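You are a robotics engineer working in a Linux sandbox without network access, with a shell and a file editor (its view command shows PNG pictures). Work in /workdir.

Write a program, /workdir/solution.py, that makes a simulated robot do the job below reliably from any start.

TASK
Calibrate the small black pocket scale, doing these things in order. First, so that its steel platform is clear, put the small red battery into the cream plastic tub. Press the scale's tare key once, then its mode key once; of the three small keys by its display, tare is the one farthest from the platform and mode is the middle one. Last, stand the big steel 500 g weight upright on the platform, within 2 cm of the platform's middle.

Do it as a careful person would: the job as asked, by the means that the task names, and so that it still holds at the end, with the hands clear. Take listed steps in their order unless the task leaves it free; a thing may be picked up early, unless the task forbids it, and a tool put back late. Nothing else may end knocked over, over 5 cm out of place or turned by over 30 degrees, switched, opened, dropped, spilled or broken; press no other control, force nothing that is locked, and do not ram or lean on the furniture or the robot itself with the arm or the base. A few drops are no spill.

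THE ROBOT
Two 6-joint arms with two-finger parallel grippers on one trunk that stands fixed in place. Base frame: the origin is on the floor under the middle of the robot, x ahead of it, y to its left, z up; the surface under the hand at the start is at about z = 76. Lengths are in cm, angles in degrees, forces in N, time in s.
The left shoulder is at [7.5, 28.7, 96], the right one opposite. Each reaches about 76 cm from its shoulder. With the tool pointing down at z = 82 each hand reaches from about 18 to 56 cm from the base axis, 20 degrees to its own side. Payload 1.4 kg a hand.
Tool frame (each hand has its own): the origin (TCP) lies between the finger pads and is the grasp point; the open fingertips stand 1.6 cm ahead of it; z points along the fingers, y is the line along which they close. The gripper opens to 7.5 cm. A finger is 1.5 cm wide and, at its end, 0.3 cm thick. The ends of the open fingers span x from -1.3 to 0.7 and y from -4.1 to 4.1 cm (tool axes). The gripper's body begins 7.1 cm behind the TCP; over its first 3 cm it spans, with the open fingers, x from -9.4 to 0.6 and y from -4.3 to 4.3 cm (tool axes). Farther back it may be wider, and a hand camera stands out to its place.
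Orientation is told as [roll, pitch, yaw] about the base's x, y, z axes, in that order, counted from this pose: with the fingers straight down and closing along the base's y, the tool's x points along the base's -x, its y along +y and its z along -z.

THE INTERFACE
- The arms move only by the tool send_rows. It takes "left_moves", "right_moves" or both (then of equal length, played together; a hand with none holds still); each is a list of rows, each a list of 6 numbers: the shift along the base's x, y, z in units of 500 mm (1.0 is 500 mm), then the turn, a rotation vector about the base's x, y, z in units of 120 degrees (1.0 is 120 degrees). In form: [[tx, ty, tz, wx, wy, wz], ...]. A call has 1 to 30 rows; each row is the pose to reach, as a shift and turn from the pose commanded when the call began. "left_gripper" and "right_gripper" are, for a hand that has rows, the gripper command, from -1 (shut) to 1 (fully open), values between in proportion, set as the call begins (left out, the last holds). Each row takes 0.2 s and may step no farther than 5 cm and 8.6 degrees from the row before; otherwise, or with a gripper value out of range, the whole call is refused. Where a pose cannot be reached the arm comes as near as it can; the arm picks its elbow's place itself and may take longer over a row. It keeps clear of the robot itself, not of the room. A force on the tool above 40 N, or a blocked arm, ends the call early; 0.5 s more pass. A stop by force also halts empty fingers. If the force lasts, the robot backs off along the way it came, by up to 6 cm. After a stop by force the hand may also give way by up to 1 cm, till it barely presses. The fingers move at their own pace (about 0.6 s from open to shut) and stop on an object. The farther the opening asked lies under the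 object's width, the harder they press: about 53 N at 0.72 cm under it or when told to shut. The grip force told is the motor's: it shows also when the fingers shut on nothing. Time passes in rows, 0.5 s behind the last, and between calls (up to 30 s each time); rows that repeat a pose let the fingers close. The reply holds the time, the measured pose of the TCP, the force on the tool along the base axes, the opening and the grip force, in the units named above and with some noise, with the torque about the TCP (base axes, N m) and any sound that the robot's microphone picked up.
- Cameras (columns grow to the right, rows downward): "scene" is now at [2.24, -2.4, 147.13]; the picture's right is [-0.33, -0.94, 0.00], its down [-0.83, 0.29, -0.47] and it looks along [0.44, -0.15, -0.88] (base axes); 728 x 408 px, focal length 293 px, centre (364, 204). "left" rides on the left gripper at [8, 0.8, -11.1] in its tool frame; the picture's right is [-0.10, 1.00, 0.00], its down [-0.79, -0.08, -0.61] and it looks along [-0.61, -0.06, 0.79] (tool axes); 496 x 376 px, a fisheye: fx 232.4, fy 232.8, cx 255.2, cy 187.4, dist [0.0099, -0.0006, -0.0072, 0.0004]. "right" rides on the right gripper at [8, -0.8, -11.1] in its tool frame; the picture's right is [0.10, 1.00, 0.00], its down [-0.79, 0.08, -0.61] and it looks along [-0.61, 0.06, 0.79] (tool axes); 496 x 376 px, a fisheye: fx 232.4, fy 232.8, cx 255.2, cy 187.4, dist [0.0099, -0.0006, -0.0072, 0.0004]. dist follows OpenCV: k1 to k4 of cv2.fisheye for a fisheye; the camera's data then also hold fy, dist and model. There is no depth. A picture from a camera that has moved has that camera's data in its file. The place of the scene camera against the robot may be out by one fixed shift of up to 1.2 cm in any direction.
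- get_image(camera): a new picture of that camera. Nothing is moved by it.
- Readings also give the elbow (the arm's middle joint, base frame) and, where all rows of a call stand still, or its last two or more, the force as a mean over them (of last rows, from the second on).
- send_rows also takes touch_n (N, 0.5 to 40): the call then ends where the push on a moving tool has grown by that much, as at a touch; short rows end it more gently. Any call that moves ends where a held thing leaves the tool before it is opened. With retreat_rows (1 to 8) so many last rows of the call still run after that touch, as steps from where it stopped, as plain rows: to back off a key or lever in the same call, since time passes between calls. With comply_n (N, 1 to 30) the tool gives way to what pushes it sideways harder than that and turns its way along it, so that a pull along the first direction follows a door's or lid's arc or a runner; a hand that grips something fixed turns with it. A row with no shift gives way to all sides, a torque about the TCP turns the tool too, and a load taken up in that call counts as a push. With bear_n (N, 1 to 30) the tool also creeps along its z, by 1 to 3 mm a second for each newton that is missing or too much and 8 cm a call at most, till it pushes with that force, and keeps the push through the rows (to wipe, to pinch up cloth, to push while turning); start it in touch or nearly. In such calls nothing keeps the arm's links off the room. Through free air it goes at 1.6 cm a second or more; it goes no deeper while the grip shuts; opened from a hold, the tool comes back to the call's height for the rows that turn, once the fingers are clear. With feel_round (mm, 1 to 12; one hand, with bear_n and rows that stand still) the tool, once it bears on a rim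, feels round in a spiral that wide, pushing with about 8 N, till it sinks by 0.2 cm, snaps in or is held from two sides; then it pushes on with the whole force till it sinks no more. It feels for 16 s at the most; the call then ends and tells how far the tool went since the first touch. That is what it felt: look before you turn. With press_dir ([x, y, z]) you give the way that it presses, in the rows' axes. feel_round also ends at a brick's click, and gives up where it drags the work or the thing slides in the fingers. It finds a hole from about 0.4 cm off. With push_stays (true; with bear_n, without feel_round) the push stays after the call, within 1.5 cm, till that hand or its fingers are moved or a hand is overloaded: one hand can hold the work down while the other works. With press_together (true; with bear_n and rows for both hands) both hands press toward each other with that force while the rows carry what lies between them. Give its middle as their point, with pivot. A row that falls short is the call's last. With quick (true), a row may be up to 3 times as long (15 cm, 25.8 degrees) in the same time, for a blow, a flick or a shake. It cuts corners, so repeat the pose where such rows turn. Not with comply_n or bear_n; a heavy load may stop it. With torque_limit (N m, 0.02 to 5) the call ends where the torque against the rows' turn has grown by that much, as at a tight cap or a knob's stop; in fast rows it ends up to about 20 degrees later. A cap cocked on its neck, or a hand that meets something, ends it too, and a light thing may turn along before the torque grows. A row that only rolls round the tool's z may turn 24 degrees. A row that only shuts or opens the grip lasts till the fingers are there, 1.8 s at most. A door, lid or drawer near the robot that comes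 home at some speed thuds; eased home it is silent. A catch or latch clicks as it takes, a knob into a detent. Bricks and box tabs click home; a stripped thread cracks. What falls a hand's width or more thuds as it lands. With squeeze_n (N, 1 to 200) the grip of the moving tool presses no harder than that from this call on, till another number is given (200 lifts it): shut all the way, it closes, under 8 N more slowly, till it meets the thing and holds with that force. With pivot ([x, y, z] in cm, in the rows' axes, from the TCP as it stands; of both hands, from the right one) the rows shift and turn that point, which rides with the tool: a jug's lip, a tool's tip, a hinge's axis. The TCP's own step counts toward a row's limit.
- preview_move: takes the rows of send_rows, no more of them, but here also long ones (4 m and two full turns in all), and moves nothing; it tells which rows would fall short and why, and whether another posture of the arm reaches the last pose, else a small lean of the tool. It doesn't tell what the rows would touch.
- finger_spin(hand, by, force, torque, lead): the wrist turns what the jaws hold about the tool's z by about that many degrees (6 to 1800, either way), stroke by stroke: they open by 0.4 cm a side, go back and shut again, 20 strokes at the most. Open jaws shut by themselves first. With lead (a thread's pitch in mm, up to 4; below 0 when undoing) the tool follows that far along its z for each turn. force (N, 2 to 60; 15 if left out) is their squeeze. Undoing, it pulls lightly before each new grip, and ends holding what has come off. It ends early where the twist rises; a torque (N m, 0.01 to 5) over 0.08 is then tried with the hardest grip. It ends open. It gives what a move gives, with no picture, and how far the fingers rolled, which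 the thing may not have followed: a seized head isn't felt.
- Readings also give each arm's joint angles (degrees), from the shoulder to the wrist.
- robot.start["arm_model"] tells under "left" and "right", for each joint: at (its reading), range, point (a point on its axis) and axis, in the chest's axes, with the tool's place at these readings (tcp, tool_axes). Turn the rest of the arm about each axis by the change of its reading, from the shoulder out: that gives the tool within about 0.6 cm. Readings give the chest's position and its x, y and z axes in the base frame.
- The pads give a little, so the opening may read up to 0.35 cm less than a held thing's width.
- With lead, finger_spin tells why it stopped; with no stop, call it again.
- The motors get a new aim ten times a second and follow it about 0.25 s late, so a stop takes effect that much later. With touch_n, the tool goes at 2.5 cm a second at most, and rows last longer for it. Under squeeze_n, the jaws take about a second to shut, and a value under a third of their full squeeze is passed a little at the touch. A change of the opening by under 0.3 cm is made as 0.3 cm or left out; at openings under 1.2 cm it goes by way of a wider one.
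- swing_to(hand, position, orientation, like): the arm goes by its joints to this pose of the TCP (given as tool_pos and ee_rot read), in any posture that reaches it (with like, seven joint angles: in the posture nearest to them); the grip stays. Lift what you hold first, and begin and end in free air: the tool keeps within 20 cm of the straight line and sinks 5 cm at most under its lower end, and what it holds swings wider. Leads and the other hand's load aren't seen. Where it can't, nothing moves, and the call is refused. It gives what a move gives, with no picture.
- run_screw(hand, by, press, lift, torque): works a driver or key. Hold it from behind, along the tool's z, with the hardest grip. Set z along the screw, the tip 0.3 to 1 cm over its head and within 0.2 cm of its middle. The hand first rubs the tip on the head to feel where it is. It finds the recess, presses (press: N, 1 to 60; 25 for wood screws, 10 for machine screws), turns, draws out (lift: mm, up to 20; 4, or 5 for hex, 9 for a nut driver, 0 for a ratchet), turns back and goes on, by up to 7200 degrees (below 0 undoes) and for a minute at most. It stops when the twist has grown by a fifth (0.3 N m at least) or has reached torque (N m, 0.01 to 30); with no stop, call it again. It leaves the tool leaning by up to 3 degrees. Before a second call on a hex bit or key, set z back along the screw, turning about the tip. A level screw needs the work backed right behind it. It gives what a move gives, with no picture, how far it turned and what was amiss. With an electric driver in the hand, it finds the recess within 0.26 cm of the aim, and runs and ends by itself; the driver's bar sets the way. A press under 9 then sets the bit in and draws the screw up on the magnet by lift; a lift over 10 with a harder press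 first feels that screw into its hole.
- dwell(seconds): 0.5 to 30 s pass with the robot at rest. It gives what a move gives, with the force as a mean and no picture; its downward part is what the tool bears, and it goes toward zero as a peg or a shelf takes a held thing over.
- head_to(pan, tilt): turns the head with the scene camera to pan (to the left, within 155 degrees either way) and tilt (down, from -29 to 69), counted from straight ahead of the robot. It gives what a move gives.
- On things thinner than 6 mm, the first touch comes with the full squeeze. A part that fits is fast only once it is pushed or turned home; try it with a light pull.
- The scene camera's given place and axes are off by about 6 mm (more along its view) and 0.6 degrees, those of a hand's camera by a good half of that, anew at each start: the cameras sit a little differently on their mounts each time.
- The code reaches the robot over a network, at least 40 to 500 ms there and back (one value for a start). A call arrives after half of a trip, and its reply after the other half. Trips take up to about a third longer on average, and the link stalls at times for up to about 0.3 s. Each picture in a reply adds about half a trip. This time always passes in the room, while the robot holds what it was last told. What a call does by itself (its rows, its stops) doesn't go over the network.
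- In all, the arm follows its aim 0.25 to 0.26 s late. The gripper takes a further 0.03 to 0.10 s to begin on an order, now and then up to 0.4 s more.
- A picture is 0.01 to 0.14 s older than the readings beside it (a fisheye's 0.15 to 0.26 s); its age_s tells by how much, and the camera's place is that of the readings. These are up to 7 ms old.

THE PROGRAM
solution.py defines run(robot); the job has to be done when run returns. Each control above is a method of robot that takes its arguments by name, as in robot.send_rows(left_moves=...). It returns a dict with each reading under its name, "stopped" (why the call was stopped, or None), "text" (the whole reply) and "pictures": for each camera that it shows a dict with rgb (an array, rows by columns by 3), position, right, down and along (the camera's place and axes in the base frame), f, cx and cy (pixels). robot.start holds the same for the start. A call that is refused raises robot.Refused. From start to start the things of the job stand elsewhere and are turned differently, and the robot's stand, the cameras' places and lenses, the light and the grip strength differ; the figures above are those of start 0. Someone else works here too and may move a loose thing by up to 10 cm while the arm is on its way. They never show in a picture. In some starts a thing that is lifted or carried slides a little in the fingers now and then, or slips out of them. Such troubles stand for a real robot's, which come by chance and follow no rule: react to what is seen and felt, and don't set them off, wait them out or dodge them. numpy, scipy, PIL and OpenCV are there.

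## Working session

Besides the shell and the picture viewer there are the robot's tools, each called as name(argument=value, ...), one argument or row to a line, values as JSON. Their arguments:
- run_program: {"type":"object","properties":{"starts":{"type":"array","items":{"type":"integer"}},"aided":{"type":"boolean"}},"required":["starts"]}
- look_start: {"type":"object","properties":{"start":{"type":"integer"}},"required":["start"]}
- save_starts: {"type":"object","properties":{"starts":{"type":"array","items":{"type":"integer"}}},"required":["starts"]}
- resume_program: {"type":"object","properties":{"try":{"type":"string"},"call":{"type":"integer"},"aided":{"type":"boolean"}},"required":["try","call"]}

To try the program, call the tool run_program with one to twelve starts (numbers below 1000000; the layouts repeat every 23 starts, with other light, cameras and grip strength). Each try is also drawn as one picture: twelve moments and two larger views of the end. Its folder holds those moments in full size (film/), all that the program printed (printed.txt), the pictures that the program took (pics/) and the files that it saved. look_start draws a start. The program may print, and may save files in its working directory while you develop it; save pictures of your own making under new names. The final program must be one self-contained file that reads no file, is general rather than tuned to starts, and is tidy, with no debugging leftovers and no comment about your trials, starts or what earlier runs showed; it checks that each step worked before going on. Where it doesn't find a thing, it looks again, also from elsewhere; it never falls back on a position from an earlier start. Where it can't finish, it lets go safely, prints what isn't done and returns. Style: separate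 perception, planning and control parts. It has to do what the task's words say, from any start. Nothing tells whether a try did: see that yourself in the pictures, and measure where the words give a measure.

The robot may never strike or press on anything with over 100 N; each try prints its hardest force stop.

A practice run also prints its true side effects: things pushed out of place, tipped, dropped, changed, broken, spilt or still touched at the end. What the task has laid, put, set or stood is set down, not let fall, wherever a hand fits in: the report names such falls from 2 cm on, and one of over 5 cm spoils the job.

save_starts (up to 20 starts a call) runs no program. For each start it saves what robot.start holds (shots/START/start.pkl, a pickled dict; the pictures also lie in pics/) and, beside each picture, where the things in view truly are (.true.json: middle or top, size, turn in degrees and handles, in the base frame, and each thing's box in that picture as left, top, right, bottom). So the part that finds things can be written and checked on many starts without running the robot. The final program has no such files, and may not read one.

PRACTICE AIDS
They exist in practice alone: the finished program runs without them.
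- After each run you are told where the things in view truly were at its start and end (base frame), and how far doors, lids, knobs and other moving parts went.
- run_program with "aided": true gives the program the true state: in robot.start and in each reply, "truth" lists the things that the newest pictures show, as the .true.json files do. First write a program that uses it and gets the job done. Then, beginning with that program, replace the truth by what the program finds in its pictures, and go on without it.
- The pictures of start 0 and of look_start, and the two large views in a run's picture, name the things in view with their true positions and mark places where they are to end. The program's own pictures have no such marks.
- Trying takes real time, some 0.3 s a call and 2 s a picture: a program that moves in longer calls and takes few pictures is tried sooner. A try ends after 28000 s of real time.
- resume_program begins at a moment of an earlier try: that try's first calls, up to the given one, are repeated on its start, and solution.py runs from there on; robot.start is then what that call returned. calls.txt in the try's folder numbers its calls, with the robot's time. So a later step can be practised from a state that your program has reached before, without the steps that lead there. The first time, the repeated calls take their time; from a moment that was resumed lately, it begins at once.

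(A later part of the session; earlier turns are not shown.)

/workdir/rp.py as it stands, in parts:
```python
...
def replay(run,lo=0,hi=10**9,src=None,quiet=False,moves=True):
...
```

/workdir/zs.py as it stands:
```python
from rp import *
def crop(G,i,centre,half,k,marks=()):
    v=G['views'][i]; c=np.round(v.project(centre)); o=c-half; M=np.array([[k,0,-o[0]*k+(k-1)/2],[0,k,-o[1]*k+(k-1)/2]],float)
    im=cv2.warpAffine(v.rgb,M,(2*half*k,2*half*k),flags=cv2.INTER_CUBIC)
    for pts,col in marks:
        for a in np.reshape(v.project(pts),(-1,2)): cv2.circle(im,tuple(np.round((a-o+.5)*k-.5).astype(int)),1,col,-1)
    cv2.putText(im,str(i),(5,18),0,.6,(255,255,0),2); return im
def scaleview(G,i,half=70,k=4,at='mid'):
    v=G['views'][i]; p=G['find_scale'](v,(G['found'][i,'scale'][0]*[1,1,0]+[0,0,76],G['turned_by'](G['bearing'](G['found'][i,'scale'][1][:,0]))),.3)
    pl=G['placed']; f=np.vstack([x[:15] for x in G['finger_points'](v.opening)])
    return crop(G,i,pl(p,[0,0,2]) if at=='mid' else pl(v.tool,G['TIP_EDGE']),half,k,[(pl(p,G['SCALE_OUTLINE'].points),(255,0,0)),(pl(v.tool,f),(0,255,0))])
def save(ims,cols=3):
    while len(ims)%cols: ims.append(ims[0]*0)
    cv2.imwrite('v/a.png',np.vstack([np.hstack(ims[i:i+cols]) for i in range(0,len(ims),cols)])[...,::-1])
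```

```bash
cd /workdir; cat > t30.py <<'E'
from zs import *
ims=[]
for r in ('012_start0','012_start2','012_start3','012_start5'):
    G=replay(r,quiet=True); k=list(G['views']); sc=[p for (i,n),p in G['found'].items() if n=='scale'][-1]
    for i in (k[-5],k[-3],k[-2],k[-1]):
        ims.append(crop(G,i,G['placed'](sc,[1.4,0,4]),90,2))
save(ims,4)
E
python t30.py
```

```text
(no output)
```

```bash
cd /workdir && ls && cat build.sh && wc -l src/* && cat src/00_head.py src/10_view.py
```

```text
__pycache__
base.py
build.sh
cam0.py
dev.py
exp1.py
exp2.py
finger.pkl
fits.pkl
kin.py
lst.py
mont.py
pics
rec.py
rp.py
runs
sfit.py
shots
sol_v1.py
solution.py
src
src_ctx2
start0
t1.py
t10.py
t11.py
t12.py
t13.py
t14.py
t15.py
t16.py
t17.py
t18.py
t19.py
t2.py
t20.py
t21.py
t22.py
t23.py
t24.py
t25.py
t26.py
t27.py
t28.py
t29.py
t3.py
t30.py
t4.py
t5.py
t6.py
t7.py
t8.py
t9.py
v
zs.py
#!/bin/sh
cd /workdir; cat src/*.py > solution.py; [ "$1" = final ] || cat rec.py >> solution.py; python -m py_compile solution.py
  124 src/00_head.py
  189 src/10_view.py
   97 src/11_scale.py
  107 src/12_things.py
   96 src/13_battery.py
  183 src/20_kin.py
  167 src/30_hand.py
  307 src/40_job.py
 1270 total
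"""Calibrate the pocket scale: battery into the tub, tare key, mode key, weight onto the platform.

Lengths are in cm and angles in radians, unless a name says otherwise. A pose is a pair
(position, axes), with the axes as the columns of a matrix.
"""
from dataclasses import dataclass, replace
from functools import partial
from itertools import product

import cv2
import numpy as np
from scipy.ndimage import gaussian_filter, map_coordinates, maximum_filter
from scipy.optimize import least_squares
from scipy.spatial.transform import Rotation

# ----------------------------------------------------------------------------------------------
# The things, the hand, and some geometry
# ----------------------------------------------------------------------------------------------

TABLE_Z = 76.0
WORK_AREA = np.array([40.0, 0.0, TABLE_Z])
UP = np.array([0.0, 0.0, 1.0])
FINGERS_DOWN = np.diag([-1.0, 1.0, -1.0])

# The scale's frame stands on the table under its middle; x runs from the keys to the platform.
SCALE_HALF = np.array([6.3, 3.8])
SCALE_TOP = 2.1
PLATFORM = np.array([1.4, 0.0, SCALE_TOP])
KEYS = {"tare": np.array([-4.91, -1.98, SCALE_TOP]),
        "mode": np.array([-4.26, -1.98, SCALE_TOP]),
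        "power": np.array([-3.61, -1.98, SCALE_TOP])}

BATTERY_RADIUS, BATTERY_RED_LENGTH, BATTERY_CAP_LENGTH = 0.5, 3.45, 1.0
TUB_RADIUS, TUB_HEIGHT = 3.48, 6.0
WEIGHT_RADIUS, WEIGHT_HEIGHT = 1.9, 6.6

# Tool frame: the edge of the fingertips on the camera's side, and the outline of one finger
# round its tip, with y counted from the finger's pad.
FULL_OPENING = 7.5
TIP_EDGE = np.array([0.54, 0.0, 1.66])
FINGER_OUTLINE = np.array([
    [0.75, 1.97, -4.39], [0.75, 1.65, -3.64], [0.75, 1.34, -2.89], [0.75, 1.02, -2.14],
    [0.75, 0.65, -1.14], [0.75, 0.52, -0.39], [0.75, 0.39, 0.36], [0.75, 0.27, 1.01],
    [0.54, 0.10, 1.66],
    [-0.73, 0.04, 1.41], [-1.11, 0.03, 0.91], [-1.54, 0.02, 0.36], [-2.12, 0.03, -0.39],
    [-2.70, 0.06, -1.14], [-3.28, 0.08, -1.89]])
FINGER_ROOT = np.array([[0.75, 0.0, -7.1], [0.75, 2.6, -7.1], [0.75, 2.4, -5.0], [-7.0, 0.0, -7.1]])
CUBE = np.array(list(product((-1.0, 0.0, 1.0), repeat=3)))
GRIPPER_BODY = [-4.4, 0.0, -8.6] + CUBE * [5.0, 4.3, 1.5]
CAMERA_BODY = [8.5, 0.0, -11.8] + CUBE * [2.2, 3.0, 2.2]


class Trouble(Exception):
    """Something did not go as planned."""


def rotation(vector):
    return cv2.Rodrigues(np.asarray(vector, float))[0]


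def rotation_vector(matrix):
    return Rotation.from_matrix(matrix).as_rotvec()


def turned_by(yaw):
    return rotation(UP * yaw)


def heading(yaw):
    return np.array([np.cos(yaw), np.sin(yaw), 0.0])


def bearing(vector):
    return np.arctan2(vector[1], vector[0])


def unit(vectors):
    return vectors / (np.linalg.norm(vectors, axis=-1, keepdims=True) + 1e-12)


def wrapped(angle, period=2 * np.pi):
    return (angle + period / 2) % period - period / 2


def at_height(point, z):
    return np.array([point[0], point[1], z])


def ground_distance(a, b):
    return np.hypot(a[0] - b[0], a[1] - b[1])


def placed(pose, points):
    """Points given in the frame of a pose, in the frame that the pose is told in."""
    return pose[0] + np.asarray(points) @ pose[1].T


def within(pose, points):
    """The inverse of placed."""
    return (np.asarray(points) - pose[0]) @ pose[1]


def relative(frame, pose):
    return within(frame, pose[0]), frame[1].T @ pose[1]


def composed(frame, pose):
    return placed(frame, pose[0]), frame[1] @ pose[1]


def raised(pose, height):
    return pose[0] + height * UP, pose[1]


def finger_points(opening):
    """The corners of the two fingers, in the tool's frame."""
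    finger = np.vstack([FINGER_OUTLINE, FINGER_ROOT]) + [0, opening / 2, 0]
    return finger, finger * [1, -1, 1]


def hand_points(opening):
    return np.vstack([*finger_points(opening), GRIPPER_BODY, CAMERA_BODY])


# ----------------------------------------------------------------------------------------------
# Perception: pictures in, places of things out
# ----------------------------------------------------------------------------------------------

def camera_pose(picture):
    left, _, right = np.linalg.svd(np.array([picture[k] for k in ("right", "down", "along")]).T)
    return np.array(picture["position"], float), left @ right


class View:
    """A picture, its lens, the camera's pose and the pixels that the robot's own hand hides."""

    def __init__(self, picture, pose=None):
        self.rgb = np.ascontiguousarray(picture["rgb"])
        self.pose = pose or camera_pose(picture)
        self.focal = np.array([picture["f"], picture.get("fy", picture["f"])])
        self.centre = np.array([picture["cx"], picture["cy"]])
        self.fisheye = picture.get("dist")
        self.hidden = np.zeros(self.rgb.shape[:2], bool)

    def _distortion(self, angle):
        return 1 + angle ** 2 * np.polyval(self.fisheye[::-1], angle ** 2)

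    def project(self, points):
        local = within(self.pose, points)
        if self.fisheye is None:
            return local[..., :2] / np.maximum(local[..., 2:], 1e-3) * self.focal + self.centre
        radius = np.linalg.norm(local[..., :2], axis=-1, keepdims=True) + 1e-9
        angle = np.arctan2(radius, local[..., 2:])
        angle = angle * self._distortion(np.minimum(angle, 1.4))
        return local[..., :2] * angle / radius * self.focal + self.centre

    def rays(self, pixels):
        flat = (np.asarray(pixels, float) - self.centre) / self.focal
        radius = np.linalg.norm(flat, axis=-1, keepdims=True) + 1e-9
        angle = np.arctan(radius) if self.fisheye is None else radius
        if self.fisheye is not None:
            for _ in range(5):
                angle = radius / self._distortion(angle)
        return np.concatenate([flat * np.sin(angle) / radius, np.cos(angle)], -1) @ self.pose[1].T

    def on_plane(self, pixels, z):
        rays = self.rays(pixels)
        return self.pose[0] + rays * (z - self.pose[0][2]) / np.minimum(rays[..., 2:], -1e-3)

    def sees(self, pixels):
        last = np.array(self.hidden.shape[::-1]) - 1
        index = np.clip(np.round(pixels), 0, last).astype(int)
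        inside = ((pixels > 2) & (pixels < last - 2)).all(-1)
        return inside & ~self.hidden[index[..., 1], index[..., 0]]

    def sample(self, image, points):
        """An image's values at points in the room, and which of these are in view."""
        pixels = self.project(points)
        values = map_coordinates(image, [pixels[..., 1], pixels[..., 0]], order=1, mode="nearest")
        return values, self.sees(pixels)

    def pixels_per_cm(self, point):
        return self.focal[0] / np.linalg.norm(point - self.pose[0])

    def brightness(self):
        return gaussian_filter(self.rgb[..., 1:].mean(2), 0.5)

    def hide(self, points, margin=4):
        """Count as hidden what lies behind the convex body with these corners."""
        mask = np.zeros(self.hidden.shape, np.uint8)
        corners = np.round(np.clip(self.project(points), -1e4, 1e4)).astype(np.int32)
        cv2.fillConvexPoly(mask, cv2.convexHull(corners), 1)
        self.hidden |= cv2.dilate(mask, np.ones((2 * margin + 1,) * 2, np.uint8)) > 0

    def hide_own_hand(self, tool, opening):
        for finger in finger_points(opening):
            self.hide(placed(tool, finger))
        self.hidden[int(self.project(placed(tool, [0.75, 0, -5.0]))[1]) - 4:] = True


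class TopView:
    """A level patch at height z as seen from straight above: rows along x, columns along y."""

    def __init__(self, view, middle, half, z, resolution):
        self.resolution = resolution
        steps = np.arange(-half, half, 0.5 / resolution)
        x, y = np.meshgrid(middle[0] + steps, middle[1] + steps, indexing="ij")
        points = np.dstack([x, y, np.full_like(x, z)])
        pixels = view.project(points).astype(np.float32)
        rgb = cv2.remap(view.rgb, pixels[..., 0], pixels[..., 1], cv2.INTER_LINEAR,
                        borderMode=cv2.BORDER_REPLICATE)
        self.rgb, self.points, self.seen = (
            cv2.resize(layer.astype(np.float32), None, fx=0.5, fy=0.5, interpolation=cv2.INTER_AREA)
            for layer in (rgb, points, view.sees(pixels)))


def correlate(image, kernel):
    return cv2.filter2D(image.astype(np.float32), -1, kernel.astype(np.float32),
                        borderType=cv2.BORDER_REPLICATE)


@dataclass
class Outline:
    """Points on a thing's edges, in its own frame."""
    points: np.ndarray
    along: np.ndarray      # the direction of the edge
    rising: np.ndarray     # the direction in which the picture's value rises
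    room: np.ndarray       # how far the edge may be sought without mistaking another for it


@dataclass
class Fit:
    pose: tuple
    score: float           # the share of the visible outline that the picture confirms
    visible: float         # the share of the outline that is in view


def steepest_rise(image, pixels, normals, reach):
    """Where the image rises most along each normal, within reach pixels, and by how much."""
    steps = np.arange(-reach - 1, reach + 1.01, 0.25)
    samples = pixels[:, None] + normals[:, None] * steps[:, None]
    profile = map_coordinates(image, [samples[..., 1], samples[..., 0]], order=1, mode="nearest")
    rise, steps = profile[:, 6:] - profile[:, :-6], steps[3:-3]
    before, here, after = rise[:, :-2], rise[:, 1:-1], rise[:, 2:]
    peaks = np.where((here > before) & (here >= after), here, 0.0)
    best = (peaks * np.exp(-0.35 * (steps[1:-1] / reach) ** 2)).argmax(1)
    pick = np.arange(len(best)), best
    bend = np.minimum(before[pick] - 2 * here[pick] + after[pick], -1e-9)
    offset = steps[1:-1][best] + 0.25 * np.clip((before[pick] - after[pick]) / (2 * bend), -1, 1)
    return pixels + normals * offset[:, None], peaks[pick]


def fit_outline(view, image, outline, pose, reaches, contrast, stiffness, tolerance=0.7):
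    """Move a pose till its outline lies on the image's edges, sought ever more narrowly.

    stiffness holds the pose back, in pixels per cm of shift and per radian of turn. The blur
    that lets bright areas spread over dark ones is fitted along with the pose.
    """
    start, change = pose, np.zeros(7)
    ppc = view.pixels_per_cm(pose[0])

    def moved(x):
        return start[0] + x[:3], rotation(x[3:6]) @ start[1]

    for reach in reaches:
        pixels, along, rising = (view.project(placed(pose, outline.points + 0.01 * way))
                                 for way in (0, outline.along, outline.rising))
        normals = unit((along - pixels)[:, ::-1] * [-1, 1])
        normals *= np.sign(((rising - pixels) * normals).sum(1, keepdims=True))
        reach_px = max(1.5, reach * ppc)
        found, strength = steepest_rise(image, pixels, normals, reach_px)
        visible = view.sees(pixels)
        used = visible & (strength > contrast) & (outline.room >= reach)
        if used.sum() < 10:
            return Fit(start, 0.0, visible.mean())

        def gaps(x):
            model = view.project(placed(moved(x), outline.points[used]))
            return ((model - found[used]) * normals[used]).sum(1) - x[6]

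        softness = max(tolerance / 2, reach_px / 5)
        change = least_squares(
            lambda x: np.r_[np.sign(g := gaps(x)) * softness * np.sqrt(np.log1p((g / softness) ** 2)),
                            x[:6] * stiffness, 2 * x[6]],
            change, method="lm", max_nfev=200).x
        pose = moved(change)
    return Fit(pose, (abs(gaps(change)) < tolerance).sum() / visible.sum(), visible.mean())


def best_fit(fits, least, ample):
    """The pose of the best fit, if it scores at least so much. An ample score ends the trying."""
    best = None
    for fit in fits:
        if fit.score >= (best.score if best else least):
            best = fit
            if fit.score >= ample:
                break
    return best.pose if best else None


def find_fingers(view, tool, opening):
    """The tool's pose as the outline of its open fingers shows it."""
    along = np.gradient(FINGER_OUTLINE, axis=0)
    tip = FINGER_OUTLINE[:, 2].argmax()
    along[tip - 1], along[tip], along[tip + 1] = along[tip - 2], [0, 1, 0], along[tip + 2]
    rising = np.array([[0, 1, 0]] * tip + [[0, 0, 1]] + [[0, -1, 0]] * (len(along) - tip - 1))
    both = [np.vstack([part, part * [1, -1, 1]])
            for part in (FINGER_OUTLINE + [0, opening / 2, 0], along, rising)]
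    outline = Outline(*both, np.full(2 * len(along), np.inf))
    return fit_outline(view, gaussian_filter(view.rgb.mean(2), 0.5), outline, tool,
                       (0.8, 0.7, 0.35, 0.18, 0.12), 15, [0.5] * 3 + [1e4] * 3)
```

```bash
cd /workdir && cat src/11_scale.py src/12_things.py
```

```text
def scale_outline():
    rows = []

    def edge(start, end, z, rising, room, count):
        rows.extend([*point, z, *rising, room] for point in np.linspace(start, end, count))

    for y in np.linspace(-2.8, 2.8, 23):                                   # the panel's front
        rows.append([-5.595 + y * y / 60, y, 2.07, 1, -y / 30, 1.0])
    for side in (-1, 1):
        y = 3.05 * side
        edge((-5.2, y), (-2.9, y), 1.97, (0, -side), 1.0, 10)              # the panel's sides
        edge((-2.3, y), (0.5, y), 1.93, (0, -side), 1.0, 10)               # the platform's rails
        edge((2.2, y), (5.3, y), 1.93, (0, -side), 1.0, 10)
        y = -1.98 + 0.64 * side
        edge((-4.95, y), (-3.55, y), 2.05, (0, side), 0.15, 3)             # the ends of the keys
    edge((5.22, -2.4), (5.22, 2.4), 2.08, (-1, 0), 1.0, 18)                # the platform's back
    edge((-5.08, -0.8), (-5.08, 2.3), 2.03, (-1, 0), 0.25, 14)             # the display
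    edge((-3.37, -0.8), (-3.37, 2.3), 2.03, (1, 0), 0.25, 14)
    edge((-4.9, -1.07), (-3.5, -1.07), 1.97, (0, -1), 0.25, 7)
    edge((-4.9, 2.51), (-3.5, 2.51), 1.97, (0, 1), 0.25, 7)
    edge((-5.18, -2.35), (-5.18, -1.65), 2.05, (-1, 0), 0.15, 4)           # the row of keys
    edge((-3.35, -2.35), (-3.35, -1.65), 2.10, (1, 0), 0.15, 4)
    edge((-2.765, -2.4), (-2.765, 2.4), 2.05, (-1, 0), 0.15, 16)           # the panel's back
    rows = np.array(rows)
    rising = np.c_[rows[:, 3:5], np.zeros(len(rows))]
    return Outline(rows[:, :3], np.cross(rising, UP), rising, rows[:, 5])


SCALE_OUTLINE = scale_outline()


def scale_templates(yaw, side_wall, resolution, size):
    """Lightness and warmth of the scale from above; its wall shows shifted by side_wall."""
    count = 2 * int(8.5 * resolution) + 1
    steps = (np.arange(3 * count) - (3 * count - 1) / 2) / (3 * resolution * size)
    grid = np.dstack(np.meshgrid(steps, steps, indexing="ij"))
    axes = turned_by(yaw)[:2, :2]
    outside = np.min([np.linalg.norm(np.maximum(abs((grid - share * side_wall) @ axes)
                                                - SCALE_HALF + 1.2, 0), axis=2) - 1.2
                      for share in (0, 0.5, 1)], axis=0)
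    x, y = np.moveaxis(grid @ axes, 2, 0)
    lightness, warmth = (outside > 0) * 1.0, (outside > 0) * 1.0
    for x0, x1, y0, y1, light, warm in ((-5.5, 5.4, -3.1, 3.1, 0.8, 0),         # steel top
                                        (-2.5, 5.3, -2.75, 2.75, 0.7, 0),       # platform
                                        (-5.1, -3.3, -1.1, 2.55, 0.55, 1.2),    # display
                                        (-5.2, -3.3, -2.65, -1.35, 0.35, 0)):   # keys
        part = (x > x0) & (x < x1) & (y > y0) & (y < y1)
        lightness[part], warmth[part] = light, warm
    window, *layers = (cv2.resize(layer, (count, count), interpolation=cv2.INTER_AREA)
                       for layer in ((outside < 1) * 1.0, lightness, warmth))
    layers = [(layer - np.average(layer, weights=window)) * window for layer in layers]
    return [2 * layer / abs(layer).sum() for layer in layers]


def match_scale(view, middle, half, yaws, sizes=(1.0,)):
    """Rough poses of the scale, as (likeness, pose), the likeliest first."""
    z = TABLE_Z + 2.0
    top = TopView(view, middle, half, z, 3.5)
    grey = top.rgb.mean(2)
    usual = top.seen > 0.5
    if usual.mean() < 0.05:
        return []
    lightness = np.clip(1 + np.log((grey + 1) / (np.percentile(grey[usual], 75) + 1)) / np.log(6), 0, 1)
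    warmth = (top.rgb[..., 0] - top.rgb[..., 2]) / (top.rgb[..., 0] + top.rgb[..., 2] + 40)
    warmth = np.clip(warmth / max(np.percentile(warmth[usual], 75), 0.05), 0, 1.3)
    lightness[~usual], warmth[~usual] = 0.7, 0.5
    eye = view.pose[0]
    side_wall = (eye - middle)[:2] * 1.7 / (eye[2] - TABLE_Z)
    matches = []
    for size in sizes:
        for yaw in yaws:
            light, warm = scale_templates(yaw, side_wall, top.resolution, size)
            response = correlate(lightness, light) + 0.5 * correlate(warmth, warm)
            best = np.unravel_index(response.argmax(), response.shape)
            position = eye + (top.points[best] - eye) / size - (z - TABLE_Z) * UP
            matches.append((response[best], (position, turned_by(yaw))))
    return sorted(matches, key=lambda match: -match[0])


def find_scale(view, expected, least_visible):
    """The scale's full pose in a hand's picture, or None. It may have been moved."""
    def guesses():
        yield expected
        for spread, sizes in ((15, (0.9, 1.0, 1.1)), (180, (1.0,))):
            yaws = bearing(expected[1][:, 0]) + np.radians(np.arange(-spread, spread + 1, 7.5))
            yield from (pose for _, pose in match_scale(view, expected[0], 17, yaws, sizes)[:5])

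    def plausible(fit):
        position, axes = fit.pose
        return fit.visible > least_visible and axes[2, 2] > np.cos(np.radians(10)) and abs(position[2] - TABLE_Z) < 3

    image = view.brightness()
    fits = (fit_outline(view, image, SCALE_OUTLINE, guess, (0.7, 0.4, 0.25, 0.15, 0.12), 8, [0.02] * 3 + [10] * 3)
            for guess in guesses())
    return best_fit(filter(plausible, fits), 0.78, 0.86)


def ground_grid(middle, half, step):
    steps = np.arange(-half, half + step / 2, step)
    x, y = np.meshgrid(middle[0] + steps, middle[1] + steps, indexing="ij")
    return np.dstack([x, y, np.full_like(x, TABLE_Z)])


def best_places(places, likeness, least):
    """The local maxima of a likeness that reach least, the likeliest first."""
    tops = (likeness == maximum_filter(likeness, 9)) & (likeness >= least)
    return list(places[tops][np.argsort(-likeness[tops])])


def greyness(view, middle):
    """0 where a picture is as warm as the wooden top round middle, 1 where it is grey as steel."""
    logs = np.log(view.rgb + 8.0)
    warmth = gaussian_filter(logs[..., 0] - logs[..., 2], 0.6)
    values, seen = view.sample(warmth, ground_grid(middle, 16, 1.0))
    wood = np.percentile(values[seen], 60) if seen.any() else np.median(warmth)
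    return np.clip((wood - warmth) / 0.38, 0, 1)


def arc(radius, z, first, last, count):
    angles = np.radians(np.linspace(first, last, count))
    return np.c_[radius * np.cos(angles), radius * np.sin(angles), np.full(count, z)]


def facing(view, places, points):
    """Points round each place, in a frame whose x points from there towards the camera."""
    towards = unit((view.pose[0] - places) * [1, 1, 0])[..., None, :]
    return (places[..., None, :] + points[:, :1] * towards + points[:, 1:2] * np.cross(UP, towards)
            + points[:, 2:] * UP)


def seen_mean(values, seen):
    """The mean of what is in view; where most is hidden, it counts for less."""
    return (values * seen).sum(-1) / np.maximum(seen.sum(-1), 0.7 * seen.shape[-1])


def round_outline(points, outward, room):
    radial = unit(points * [1, 1, 0])
    return Outline(points, np.cross(UP, radial), radial * np.reshape(outward, (-1, 1)), room)


def trial_places(view, match, expected, least):
    """Where to try a fit: at the expected place, then at and round the likeliest places near it."""
    yield expected
    places = best_places(*match(view, expected, 14), least)[:4]
    yield from places
    for place in places:
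        yield from place + arc(0.7, 0.0, 0, 300, 6)


def match_tub(view, middle, half):
    """How much places look like the tub: a thin pale rim round a dim inside, half as warm as wood."""
    places, circle = ground_grid(middle, half, 0.5), arc(1.0, 0.0, 0, 345, 24)
    logs = np.log(view.brightness() + 8)
    size = 2 * int(0.2 * view.pixels_per_cm(middle) + 0.7) + 1
    ridges = maximum_filter(cv2.morphologyEx(logs, cv2.MORPH_TOPHAT, np.ones((size + 2,) * 2)), size)

    def ring(image, radius):
        return view.sample(image, places[..., None, :] + radius * circle + TUB_HEIGHT * UP)

    (core, _), (outside, _), (rim, seen), (plain, _) = (
        ring(logs, 1.6), ring(logs, 4.2), ring(ridges, TUB_RADIUS), ring(ridges, 2.4))
    shape = seen_mean(np.tanh((rim - plain) / 0.06) + np.tanh((outside - core) / 0.15), seen) / 2
    grey = seen_mean(*ring(greyness(view, middle), 2.2))
    return places, shape - 2 * np.maximum(abs(grey - 0.45) - 0.25, 0)


def find_tub(view, expected):
    """The place of the tub's foot in a hand's picture, or None."""
    points = np.vstack([arc(TUB_RADIUS + side * 0.06, TUB_HEIGHT, 0, 354, 60) for side in (-1, 1)])
    outline = round_outline(points, np.repeat([1, -1], 60), np.repeat([1.0, 0.2], 60))
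    image = view.brightness()
    fits = (fit_outline(view, image, outline, (place, np.eye(3)), (0.7, 0.5, 0.2, 0.15), 3,
                        [0.02, 0.02, 1.0] + [1e4] * 3, tolerance=1.0)
            for place in trial_places(view, match_tub, expected, 0.3))
    pose = best_fit((fit for fit in fits if fit.visible > 0.5), 0.55, 0.8)
    return pose and pose[0]


def match_weight(view, middle, half):
    """Places that look like the weight: a grey knob and shoulder on a wall that mirrors the top."""
    places, grey = ground_grid(middle, half, 0.5), greyness(view, middle)
    steel = np.vstack([arc(0.5, 6.6, 0, 270, 4), arc(1.2, 6.5, 0, 320, 9), arc(1.6, 4.9, -75, 75, 7)])
    beside = np.vstack([arc(2.4, 6.3, 100, 260, 9), arc(2.6, 4.2, -100, 100, 11)])
    inner, (outer, seen) = (view.sample(grey, facing(view, places, points)) for points in (steel, beside))
    top = seen_mean(*inner) - seen_mean(outer, seen) - 0.5 * (1 - seen.mean(-1))
    logs, wall = np.log(view.brightness() + 8), np.array([[1.9, 0.0, z] for z in (1.0, 2.0, 3.0)])
    left, centre, right = (view.sample(logs, facing(view, places, wall + [0, y, 0]))[0]
                           for y in (3.0, 0.0, -3.0))
    shade = np.tanh((np.minimum(left, right) - centre) / 0.15).mean(-1)
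    return places, top + 0.2 * shade


def find_weight(view, expected):
    """The place of the standing weight's foot in a hand's picture, or None."""
    points = np.vstack([arc(1.79, 4.6, -95, 95, 24), arc(1.55, 6.35, 100, 260, 20)])
    outline = round_outline(points, -np.ones(len(points)), np.ones(len(points)))
    image = greyness(view, expected)
    fits = (fit_outline(view, image, outline, (place, turned_by(bearing(view.pose[0] - place))),
                        (0.6, 0.35, 0.2), 0.12, [0.02, 0.02, 2.0] + [1e4] * 3, tolerance=1.2)
            for place in trial_places(view, match_weight, expected, 0.45))
    pose = best_fit((fit for fit in fits if fit.visible > 0.5), 0.62, 0.8)
    return pose and pose[0]
```

```bash
cd /workdir && cat src/13_battery.py src/20_kin.py
```

```text
@dataclass
class Battery:
    red_middle: np.ndarray
    axis: np.ndarray
    cap_ahead: float       # evidence that the pale cap is at the end that axis points to
    on_scale: bool

    @property
    def middle(self):
        return self.red_middle + self.axis * np.tanh(self.cap_ahead) * BATTERY_CAP_LENGTH / 2


def redness(view):
    red, green, blue = np.moveaxis(np.log(view.rgb + 20.0), 2, 0)
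    value = red - green - 0.5 * np.maximum(green - blue, 0)
    return (value - np.median(value)) * ~view.hidden


def red_patches(view, ppc):
    """The outlines of the red patches in a picture, with the lettering on them filled in."""
    size = int(0.5 * ppc) | 1
    red = (gaussian_filter(redness(view), 0.6) > min(0.28, 0.05 * ppc)).astype(np.uint8)
    red = cv2.morphologyEx(red, cv2.MORPH_CLOSE, cv2.getStructuringElement(cv2.MORPH_ELLIPSE, (size, size)))
    outlines = cv2.findContours(red, cv2.RETR_EXTERNAL, cv2.CHAIN_APPROX_NONE)[0]
    return [outline[:, 0].astype(float) for outline in outlines if cv2.contourArea(outline) > 0.4 * ppc ** 2]


def cap_evidence(view, middle, axis):
    """Above 0 if the end that axis points to looks more like the pale cap than the other end."""
    logs = np.log(view.rgb + 20.0)
    side, top = np.cross(UP, axis), middle + 0.2 * UP

    def colour(along, across=0.0):
        points = [top + (along + a) * axis + (across + b) * side for a in (-0.15, 0, 0.15) for b in (-0.15, 0, 0.15)]
        return np.array([np.median(view.sample(logs[..., c], np.array(points))[0]) for c in range(3)])

    white = colour(0.0)[0]

    def likeness(along):
        end = colour(along)
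        standing_out = min(abs(end - colour(along, across)).mean() for across in (-1.0, 1.0))
        return min(standing_out, 0.3) - min(abs(end - white).mean(), 0.5) - min(end[0] - end[2], 0.3)

    reach = BATTERY_RED_LENGTH / 2 + 0.45
    return 4 * (likeness(reach) - likeness(-reach))


def find_battery(view, scale, near, within_cm):
    """The red battery nearest to a place, lying on the scale or on the table, or None."""
    found = []
    for patch in red_patches(view, view.pixels_per_cm(near)):
        on_top = view.on_plane(patch, TABLE_Z + SCALE_TOP + BATTERY_RADIUS)
        on_scale = bool((abs(within(scale, on_top.mean(0))[:2]) < SCALE_HALF - 0.1).all())
        points = on_top if on_scale else view.on_plane(patch, TABLE_Z + BATTERY_RADIUS)
        moments = cv2.moments(cv2.convexHull(points[:, :2].astype(np.float32)))
        axis = heading(np.arctan2(2 * moments["mu11"], moments["mu20"] - moments["mu02"]) / 2)
        length, width = np.ptp(points @ axis), np.ptp(points @ np.cross(UP, axis))
        if 2.3 < length < 5.0 and 0.5 < width < min(2.4, 0.7 * length):
            middle = at_height(np.array([moments["m10"], moments["m01"]]) / moments["m00"], points[0, 2])
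            if ground_distance(middle, near) < within_cm:
                found.append(Battery(middle, axis, cap_evidence(view, middle, axis), on_scale))
    return min(found, key=lambda battery: ground_distance(battery.red_middle, near), default=None)



def battery_in_tub(view, tub):
    """Whether something red shows through the tub's mouth."""
    mouth = ground_grid(tub, TUB_RADIUS, 0.1).reshape(-1, 3)
    mouth = mouth[np.hypot(*(mouth - tub)[:, :2].T) < TUB_RADIUS - 0.3]
    mouth[:, 2] = tub[2] + TUB_HEIGHT
    red, seen = view.sample(gaussian_filter(redness(view), 0.6), mouth)
    return ((red > 0.25) & seen).sum() * 0.1 ** 2 > 0.25


def spot_scale(view, misses):
    """The scale's rough pose in a picture of the whole work area, or None."""
    matches = match_scale(view, WORK_AREA, 45, np.radians(np.arange(0, 360, 7.5)))
    rated = [(likeness - doubt(pose[0], misses), pose) for likeness, pose in matches]
    likeness, pose = max(rated, key=lambda match: match[0], default=(0, None))
    return pose if likeness > 0.5 else None


def spot_beside(view, match, scale, misses):
    """The likeliest place of a thing that stands beside the scale, or None."""
    places, likeness = match(view, scale[0], 45)
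    local = abs(within(scale, places)[..., :2])
    far = np.maximum(np.linalg.norm(local, axis=-1) - 30, 0)
    likeness = likeness - 0.025 * far - (local < SCALE_HALF + 1).all(-1) - doubt(places, misses)
    return next(iter(best_places(places, likeness, 0.45)), None)


def doubt(places, misses):
    """Counts against places where a close look has found nothing."""
    return sum(0.15 * (np.linalg.norm(places - miss, axis=-1) < 6) for miss in misses)


# ----------------------------------------------------------------------------------------------
# Planning: how the hand should stand for each piece of work
# ----------------------------------------------------------------------------------------------

HOVER = 9.0                # how far above its work a hand waits and travels
BATTERY_OPENING, WEIGHT_OPENING = 2.6, 6.6
BATTERY_GRIP = 0.25        # the height of the fingertips' edge above the battery's underside
WEIGHT_GRIP = 1.6          # and above the weight's foot
TUB_RELEASE = 1.6          # and above the table, as the battery is let go in the tub
TUB_VIEW = 16.0            # from this much higher, the hand's camera sees the tub's floor
KEY_EDGE = np.array([0.82, 0.0, 1.50])    # tool frame: where leaning fingers touch a key


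class Kinematics:
    """One arm's six joints: turn and lift of the shoulder, elbow, and three in the wrist."""
    JOINTS = [0, 1, 3, 4, 5, 6]
    COMFORT = np.radians([20, 20, 40, 20, 25, 20])

    def __init__(self, start, side):
        model = start["arm_model"][side]
        chest = np.array(start["chest position"], float), np.array(start["chest axes"], float).T
        self.home = np.radians(model["at"])[self.JOINTS]
        self.limits = np.radians(model["range"])[self.JOINTS].T
        self.points = placed(chest, model["point"])[self.JOINTS]
        self.axes = unit((np.array(model["axis"]) @ chest[1].T)[self.JOINTS])
        tool_axes = Rotation.from_matrix(np.array(model["tool_axes"]).T).as_matrix()
        self.tool = composed(chest, (np.array(model["tcp"], float), tool_axes))
        self.shoulder = self.points[0]

    def chain(self, joints):
        """The tool's pose, a point on each joint's axis, and these axes."""
        link, points, axes = (np.zeros(3), np.eye(3)), [], []
        for point, axis, angle in zip(self.points, self.axes, joints - self.home):
            points.append(placed(link, point))
            axes.append(link[1] @ axis)
            turn = rotation(axis * angle)
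            link = composed(link, (point - turn @ point, turn))
        return composed(link, self.tool), np.array(points), np.array(axes)

    def pose(self, joints):
        return self.chain(joints)[0]

    def solve(self, pose, seed):
        """The joint angles near seed that give a pose, and whether they do."""
        joints, weight = np.array(seed), 20
        for _ in range(30):
            tool, points, axes = self.chain(joints)
            error = np.r_[pose[0] - tool[0], weight * rotation_vector(pose[1] @ tool[1].T)]
            if np.linalg.norm(error) < 2e-3:
                return joints, True
            slope = np.c_[np.cross(axes, tool[0] - points), weight * axes]
            step = np.linalg.solve(slope @ slope.T + 0.3 * np.eye(6), slope @ error)
            joints = np.clip(joints + step * min(1, 0.4 / abs(step).max()), *self.limits)
        return joints, False

    def reach(self, pose):
        """As solve, but from a plain posture that faces the pose."""
        seed = self.home * [1, 1, 1, 1, 1, 0]
        turn = bearing(pose[0] - self.shoulder) - bearing(self.points[3] - self.shoulder)
        seed[0] += self.axes[0, 2] * wrapped(turn)
        return self.solve(pose, seed)

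    def strain(self, pose):
        """Grows as a pose takes the joints near their limits, and is infinite out of reach."""
        joints, reached = self.reach(pose)
        margins = np.minimum(joints - self.limits[0], self.limits[1] - joints)
        return 4 * (np.maximum(1 - margins / self.COMFORT, 0) ** 2).sum() if reached else np.inf


@dataclass
class Obstacle:
    """An upright box with rounded corners; with no half lengths, a cylinder."""
    pose: tuple
    radius: float
    height: float
    half: tuple = (0.0, 0.0)

    def distance(self, points):
        local = within(self.pose, points)
        beside = np.linalg.norm(np.maximum(abs(local[:, :2]) - self.half, 0), axis=1) - self.radius
        return np.maximum(beside, local[:, 2] - self.height).min()


def clearance(points, obstacles):
    return min((obstacle.distance(points) for obstacle in obstacles), default=np.inf)


@dataclass
class Posture:
    """Fingers that lean by pitch towards the heading yaw, and by roll to its left."""
    yaw: float
    pitch: float
    roll: float
    cost: float

    @property
    def axes(self):
        lean = rotation([self.roll, 0, 0]) @ rotation([0, -self.pitch, 0])
        return turned_by(self.yaw) @ lean @ FINGERS_DOWN

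    def pose(self, place, tool_point=TIP_EDGE):
        """The tool's pose that puts one of its points at a place."""
        return place - self.axes @ tool_point, self.axes

    def viewing(self, place):
        """The tool's pose over a place that has the camera see well all round it."""
        return self.pose(place + HOVER * UP - 3.0 * heading(self.yaw))


def postures(yaw, turns, pitches, rolls=None):
    """Every mix of some angles, each of which is given as {degrees: cost}."""
    return [Posture(yaw + np.radians(turn), np.radians(pitch), np.radians(roll), a + b + c)
            for (turn, a), (pitch, b), (roll, c)
            in product(turns.items(), pitches.items(), (rolls or {0: 0}).items())]


def best_posture(kinematics, choices, place, rise, opening, obstacles):
    """The cheapest posture for working at a place and rising from it, with its full cost."""
    best = replace(choices[0], cost=np.inf)
    stretch = ground_distance(place, kinematics.shoulder) / 20
    for choice in sorted(choices, key=lambda posture: posture.cost):
        pose = choice.pose(place)
        crowding = max(2.0 - clearance(placed(pose, hand_points(opening)), obstacles), 0)
        cost = choice.cost + stretch + 2 * crowding ** 2
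        if cost < best.cost:
            cost += max(kinematics.strain(raised(pose, height)) for height in (0, rise))
            best = min(best, replace(choice, cost=cost), key=lambda posture: posture.cost)
    return best


FREE_TURNS = {turn: abs(turn) / 100 for turn in range(-90, 91, 15)}


def battery_posture(kinematics, battery, obstacles):
    """Fingers that close across the battery, from either end."""
    choices = postures(bearing(battery.axis), {0: 0, 180: 0},
                       {10: 0, 0: 0.3, 18: 0.2, 26: 0.6, 34: 1.5, -10: 1.5},
                       {0: 0, -8: 1.2, 8: 1.2, -16: 3, 16: 3})
    return best_posture(kinematics, choices, battery.middle, HOVER, BATTERY_OPENING, obstacles)


def battery_grasp(battery, posture):
    """The tool's pose round the battery, with the posture turned to the battery's axis."""
    yaw = posture.yaw + wrapped(bearing(battery.axis) - posture.yaw, np.pi)
    edge = battery.middle - 0.35 * heading(yaw) + (BATTERY_GRIP - BATTERY_RADIUS) * UP
    return replace(posture, yaw=yaw).pose(edge)


def tub_posture(kinematics, tub, obstacles):
    """The wedge of the fingers upright, as it fits best into the tub."""
    choices = postures(bearing(tub - kinematics.shoulder), FREE_TURNS, {22: 0, 15: 0.5, 29: 0.5, 8: 1.5, 36: 1.5})
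    return best_posture(kinematics, choices, tub + TUB_RELEASE * UP, TUB_VIEW, BATTERY_OPENING, obstacles)


def key_posture(kinematics, scale, obstacles):
    """Shut fingers that lean along the row of keys, so that only one narrow edge touches."""
    choices = postures(bearing(scale[1][:, 0]), {0: 0, -12: 0.6, 12: 0.6, -24: 2, 24: 2, 180: 0.5},
                       {30: 0, 24: 0.7, 36: 0.7})
    return best_posture(kinematics, choices, placed(scale, KEYS["mode"]), HOVER, 0.0, obstacles)


def weight_postures(kinematics, weight, scale, obstacles):
    """Postures for taking the weight and for setting it down; they lean alike to keep it upright."""
    platform, pairs = placed(scale, PLATFORM), []
    for pitch, cost in {20: 0, 12: 0.3, 27: 0.3, 34: 0.8}.items():
        taking = postures(bearing(weight - kinematics.shoulder), FREE_TURNS, {pitch: cost})
        setting = postures(bearing(scale[1][:, 0]), {**FREE_TURNS, 180: 1.0}, {pitch: 0})
        pairs.append((
            best_posture(kinematics, taking, weight + WEIGHT_GRIP * UP, HOVER, WEIGHT_OPENING,
                         obstacles + [scale_obstacle(scale)]),
            best_posture(kinematics, setting, platform + WEIGHT_GRIP * UP, HOVER, WEIGHT_OPENING, obstacles)))
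    return min(pairs, key=lambda pair: pair[0].cost + pair[1].cost)


def weight_grasp(weight, posture):
    """The tool's pose that lays the fingers' pads along the weight's wall."""
    return posture.pose(weight - 0.55 * heading(posture.yaw) + WEIGHT_GRIP * UP)


def scale_obstacle(scale):
    return Obstacle(scale, 1.0, SCALE_TOP, SCALE_HALF - 1.0)
```

```bash
cd /workdir && cat src/30_hand.py
```

```text
# ----------------------------------------------------------------------------------------------
# Control: one arm
# ----------------------------------------------------------------------------------------------

class Hand:
    """One arm with its gripper and camera.

    The joints read a few degrees off: every close sight of the level scale corrects these offsets,
    and all poses here are the corrected ones. Friction holds each joint behind its command by up to
    its dead band, so the rows that are sent lead each joint by as much.
    """
    DEAD_BAND = np.radians([0.25, 0.8, 0.45, 0.45, 0.22, 0.22])
    STIFFNESS = np.array([8000, 8000, 8000, 3000, 1500, 1500])    # N cm per radian
    OFFSET_SHARE = np.array([0.0, 0.4, 0.5, 1.0, 1.0, 0.0])
    SHOULDER, FINE_JOINTS = 1, [1, 3, 4]
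    ROW_SHIFT, ROW_TURN = 2.0, np.radians(4.0)

    def __init__(self, robot, side):
        self.robot, self.side = robot, side
        self.kinematics = Kinematics(robot.start, side)
        self.offsets, self.lead = np.zeros(6), np.zeros(6)
        self.clicks = 0
        self._read(robot.start)
        self.read_mount = relative(self.pose, camera_pose(robot.start["pictures"][side]))
        self.mount, self.mount_checked = self.read_mount, False

    @property
    def pose(self):
        return self.kinematics.pose(self.joints + self.offsets)

    def _read(self, reply):
        angles = Rotation.from_euler("xyz", reply[f"{self.side}_ee_rot"], degrees=True)
        pose = np.array(reply[f"{self.side}_tool_pos"], float), angles.as_matrix() @ FINGERS_DOWN
        seed = np.radians(reply[f"{self.side}_joint angles"])[Kinematics.JOINTS]
        self.joints = self.kinematics.solve(pose, seed)[0]
        self.opening = reply[f"{self.side}_width"]
        self.clicks += "click" in str(reply.get("heard"))

    def _send(self, commands, **options):
        """Play commands that are given as joint angles, and rest at the last."""
        start, rows = self.kinematics.pose(self.joints + self.lead), []
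        for command in [*commands, commands[-1]]:
            position, axes = self.kinematics.pose(command)
            turn = np.degrees(rotation_vector(axes @ start[1].T))
            rows.append(np.r_[(position - start[0]) / 50, turn / 120].tolist())
        try:
            reply = self.robot.send_rows(**{f"{self.side}_moves": rows}, **options)
        except self.robot.Refused as refusal:
            raise Trouble(f"a move was refused: {refusal}") from refusal
        self._read(reply)
        self.lead = np.zeros(6) if reply["stopped"] else commands[-1] - self.joints
        if reply["stopped"]:
            raise Trouble(f"the {self.side} arm was stopped: {reply['stopped']}")

    def _follow(self, path, lead):
        """Take the joints along a path, each led by its dead band."""
        before, commands = self.joints, []
        for last, joints in zip([before, *path], path):
            lead = np.clip(lead + 20 * (joints - last), -self.DEAD_BAND, self.DEAD_BAND)
            commands.append(joints + lead)
        self._send(commands)
        moved = self.joints - before
        dragged = (abs(moved) > np.radians(0.3)) & (np.sign(moved) * lead > -self.DEAD_BAND)
        self.lead = np.clip(np.where(dragged, np.sign(moved), self.lead), -self.DEAD_BAND, self.DEAD_BAND)

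    def move(self, target, step=ROW_SHIFT):
        """Go straight to a pose, setting off and arriving gently."""
        start, first = self.pose, self.joints + self.offsets
        last, reached = self.kinematics.reach(target)
        if not reached:
            raise Trouble(f"the {self.side} hand cannot reach {np.round(target[0]).tolist()}")
        turn = max(abs(last - first).max(), np.linalg.norm(rotation_vector(target[1] @ start[1].T)))
        count = int(max(np.linalg.norm(target[0] - start[0]) / step, turn / self.ROW_TURN)) + 2
        path = []
        for share in (1 - np.cos(np.linspace(0, np.pi, count + 1)[1:])) / 2:
            seed = first + share * (last - first)
            pose = start[0] + share * (target[0] - start[0]), self.kinematics.pose(seed)[1]
            path.append(self.kinematics.solve(pose, seed)[0] - self.offsets)
        for part in np.array_split(path, -(-count // 29)):
            self._follow(part, self.lead)

    def rise(self, z, step=ROW_SHIFT):
        """Go straight up till the fingertips are at least at this height."""
        missing = z - placed(self.pose, TIP_EDGE)[2]
        if missing > 0.3:
            self.move(raised(self.pose, missing), step)

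    def levers(self, point):
        """How a point that rides on the hand shifts for a turn of each joint."""
        _, points, axes = self.kinematics.chain(self.joints + self.offsets)
        return np.cross(axes, point - points)

    def sinking_way(self, point):
        """How a point shifts for each cm that it sinks by the shoulder alone."""
        lever = self.levers(point)[self.SHOULDER]
        return lever / -lever[2]

    def nudge(self, point, shift, by_shoulder=True):
        """Shift a point finely. The fewer joints have to break loose for it, the truer it goes.

        Without the shoulder, the point ends elsewhere on the same sinking way.
        """
        levers, change = self.levers(point), np.zeros(6)
        change[self.FINE_JOINTS] = np.linalg.solve(levers[self.FINE_JOINTS].T, shift)
        change[self.SHOULDER] *= by_shoulder
        change[abs(change) * np.linalg.norm(levers, axis=1) < 0.03] = 0
        resting = self.lead * np.isin(range(6), self.FINE_JOINTS)
        self._follow([self.joints + share * change for share in (0.2, 0.5, 0.8, 1.0)],
                     np.where(change, np.sign(change) * self.DEAD_BAND, resting))

    def bear(self, point, newtons):
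        """Press down harder at a point that is in touch, without pushing it sideways."""
        change = -newtons * self.levers(point)[:, 2] / self.STIFFNESS
        shares = np.linspace(0, 1, int(abs(newtons) / 3) + 3)[1:]
        self._send([self.joints + self.lead + share * change for share in shares])

    def lower_till_borne(self, most):
        """Sink in small steps till the hand no longer follows."""
        floor, stalled = self.pose[0][2] - most, 0
        while stalled < 2:
            before = self.pose
            if before[0][2] < floor:
                raise Trouble("the hand met nothing where it should have")
            self.move(raised(before, -0.45))
            stalled = stalled + 1 if before[0][2] - self.pose[0][2] < 0.15 else 0

    def grip(self, opening, squeeze=200):
        command = float(np.clip(2 * opening / FULL_OPENING - 1, -1, 1))
        self._send([self.joints + self.lead] * 4, squeeze_n=squeeze, **{f"{self.side}_gripper": command})

    def look(self):
        """A picture from this hand. The first with open fingers shows how the camera really sits."""
        picture = self.robot.get_image(camera=self.side)["pictures"][self.side]
        tool = composed(camera_pose(picture), relative(self.read_mount, (np.zeros(3), np.eye(3))))
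        joints = self.kinematics.solve(tool, self.joints)[0]
        self.joints, self.lead = joints, self.lead + self.joints - joints
        view = View(picture, composed(self.pose, self.mount))
        if not self.mount_checked and self.opening > FULL_OPENING - 0.3:
            fingers = find_fingers(view, self.pose, self.opening)
            if fingers.score > 0.8:
                self.mount, self.mount_checked = relative(fingers.pose, view.pose), True
                view.pose = composed(self.pose, self.mount)
        view.hide_own_hand(self.pose, self.opening)
        return view

    def hide_in(self, view):
        """Mark what this arm hides from the head's camera."""
        tool, points, _ = self.kinematics.chain(self.joints + self.offsets)
        view.hide(placed(tool, np.vstack([*finger_points(self.opening), GRIPPER_BODY])), 1)
        view.hide(placed(tool, CAMERA_BODY), 1)
        for ends in zip(points[1:], [*points[2:], placed(tool, GRIPPER_BODY.mean(0))]):
            view.hide(np.vstack([end + 2.5 * CUBE for end in ends]), 1)

    def level(self, view, scale):
        """Correct the joints' offsets so that the scale stands level on the table in this view."""
        seen = relative(self.pose, scale)
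        for _ in range(2):
            tool, _, axes = self.kinematics.chain(self.joints + self.offsets)
            scale = composed(tool, seen)
            platform, normal = placed(scale, PLATFORM), scale[1][:, 2]
            slope = np.c_[np.cross(axes, normal)[:, :2], self.levers(platform)[:, 2]].T
            error = np.r_[-normal[:2], TABLE_Z + SCALE_TOP - platform[2]]
            self.offsets += self.OFFSET_SHARE * (np.linalg.pinv(slope * self.OFFSET_SHARE) @ error)
        view.pose = composed(self.pose, self.mount)
        return composed(self.pose, seen)
```

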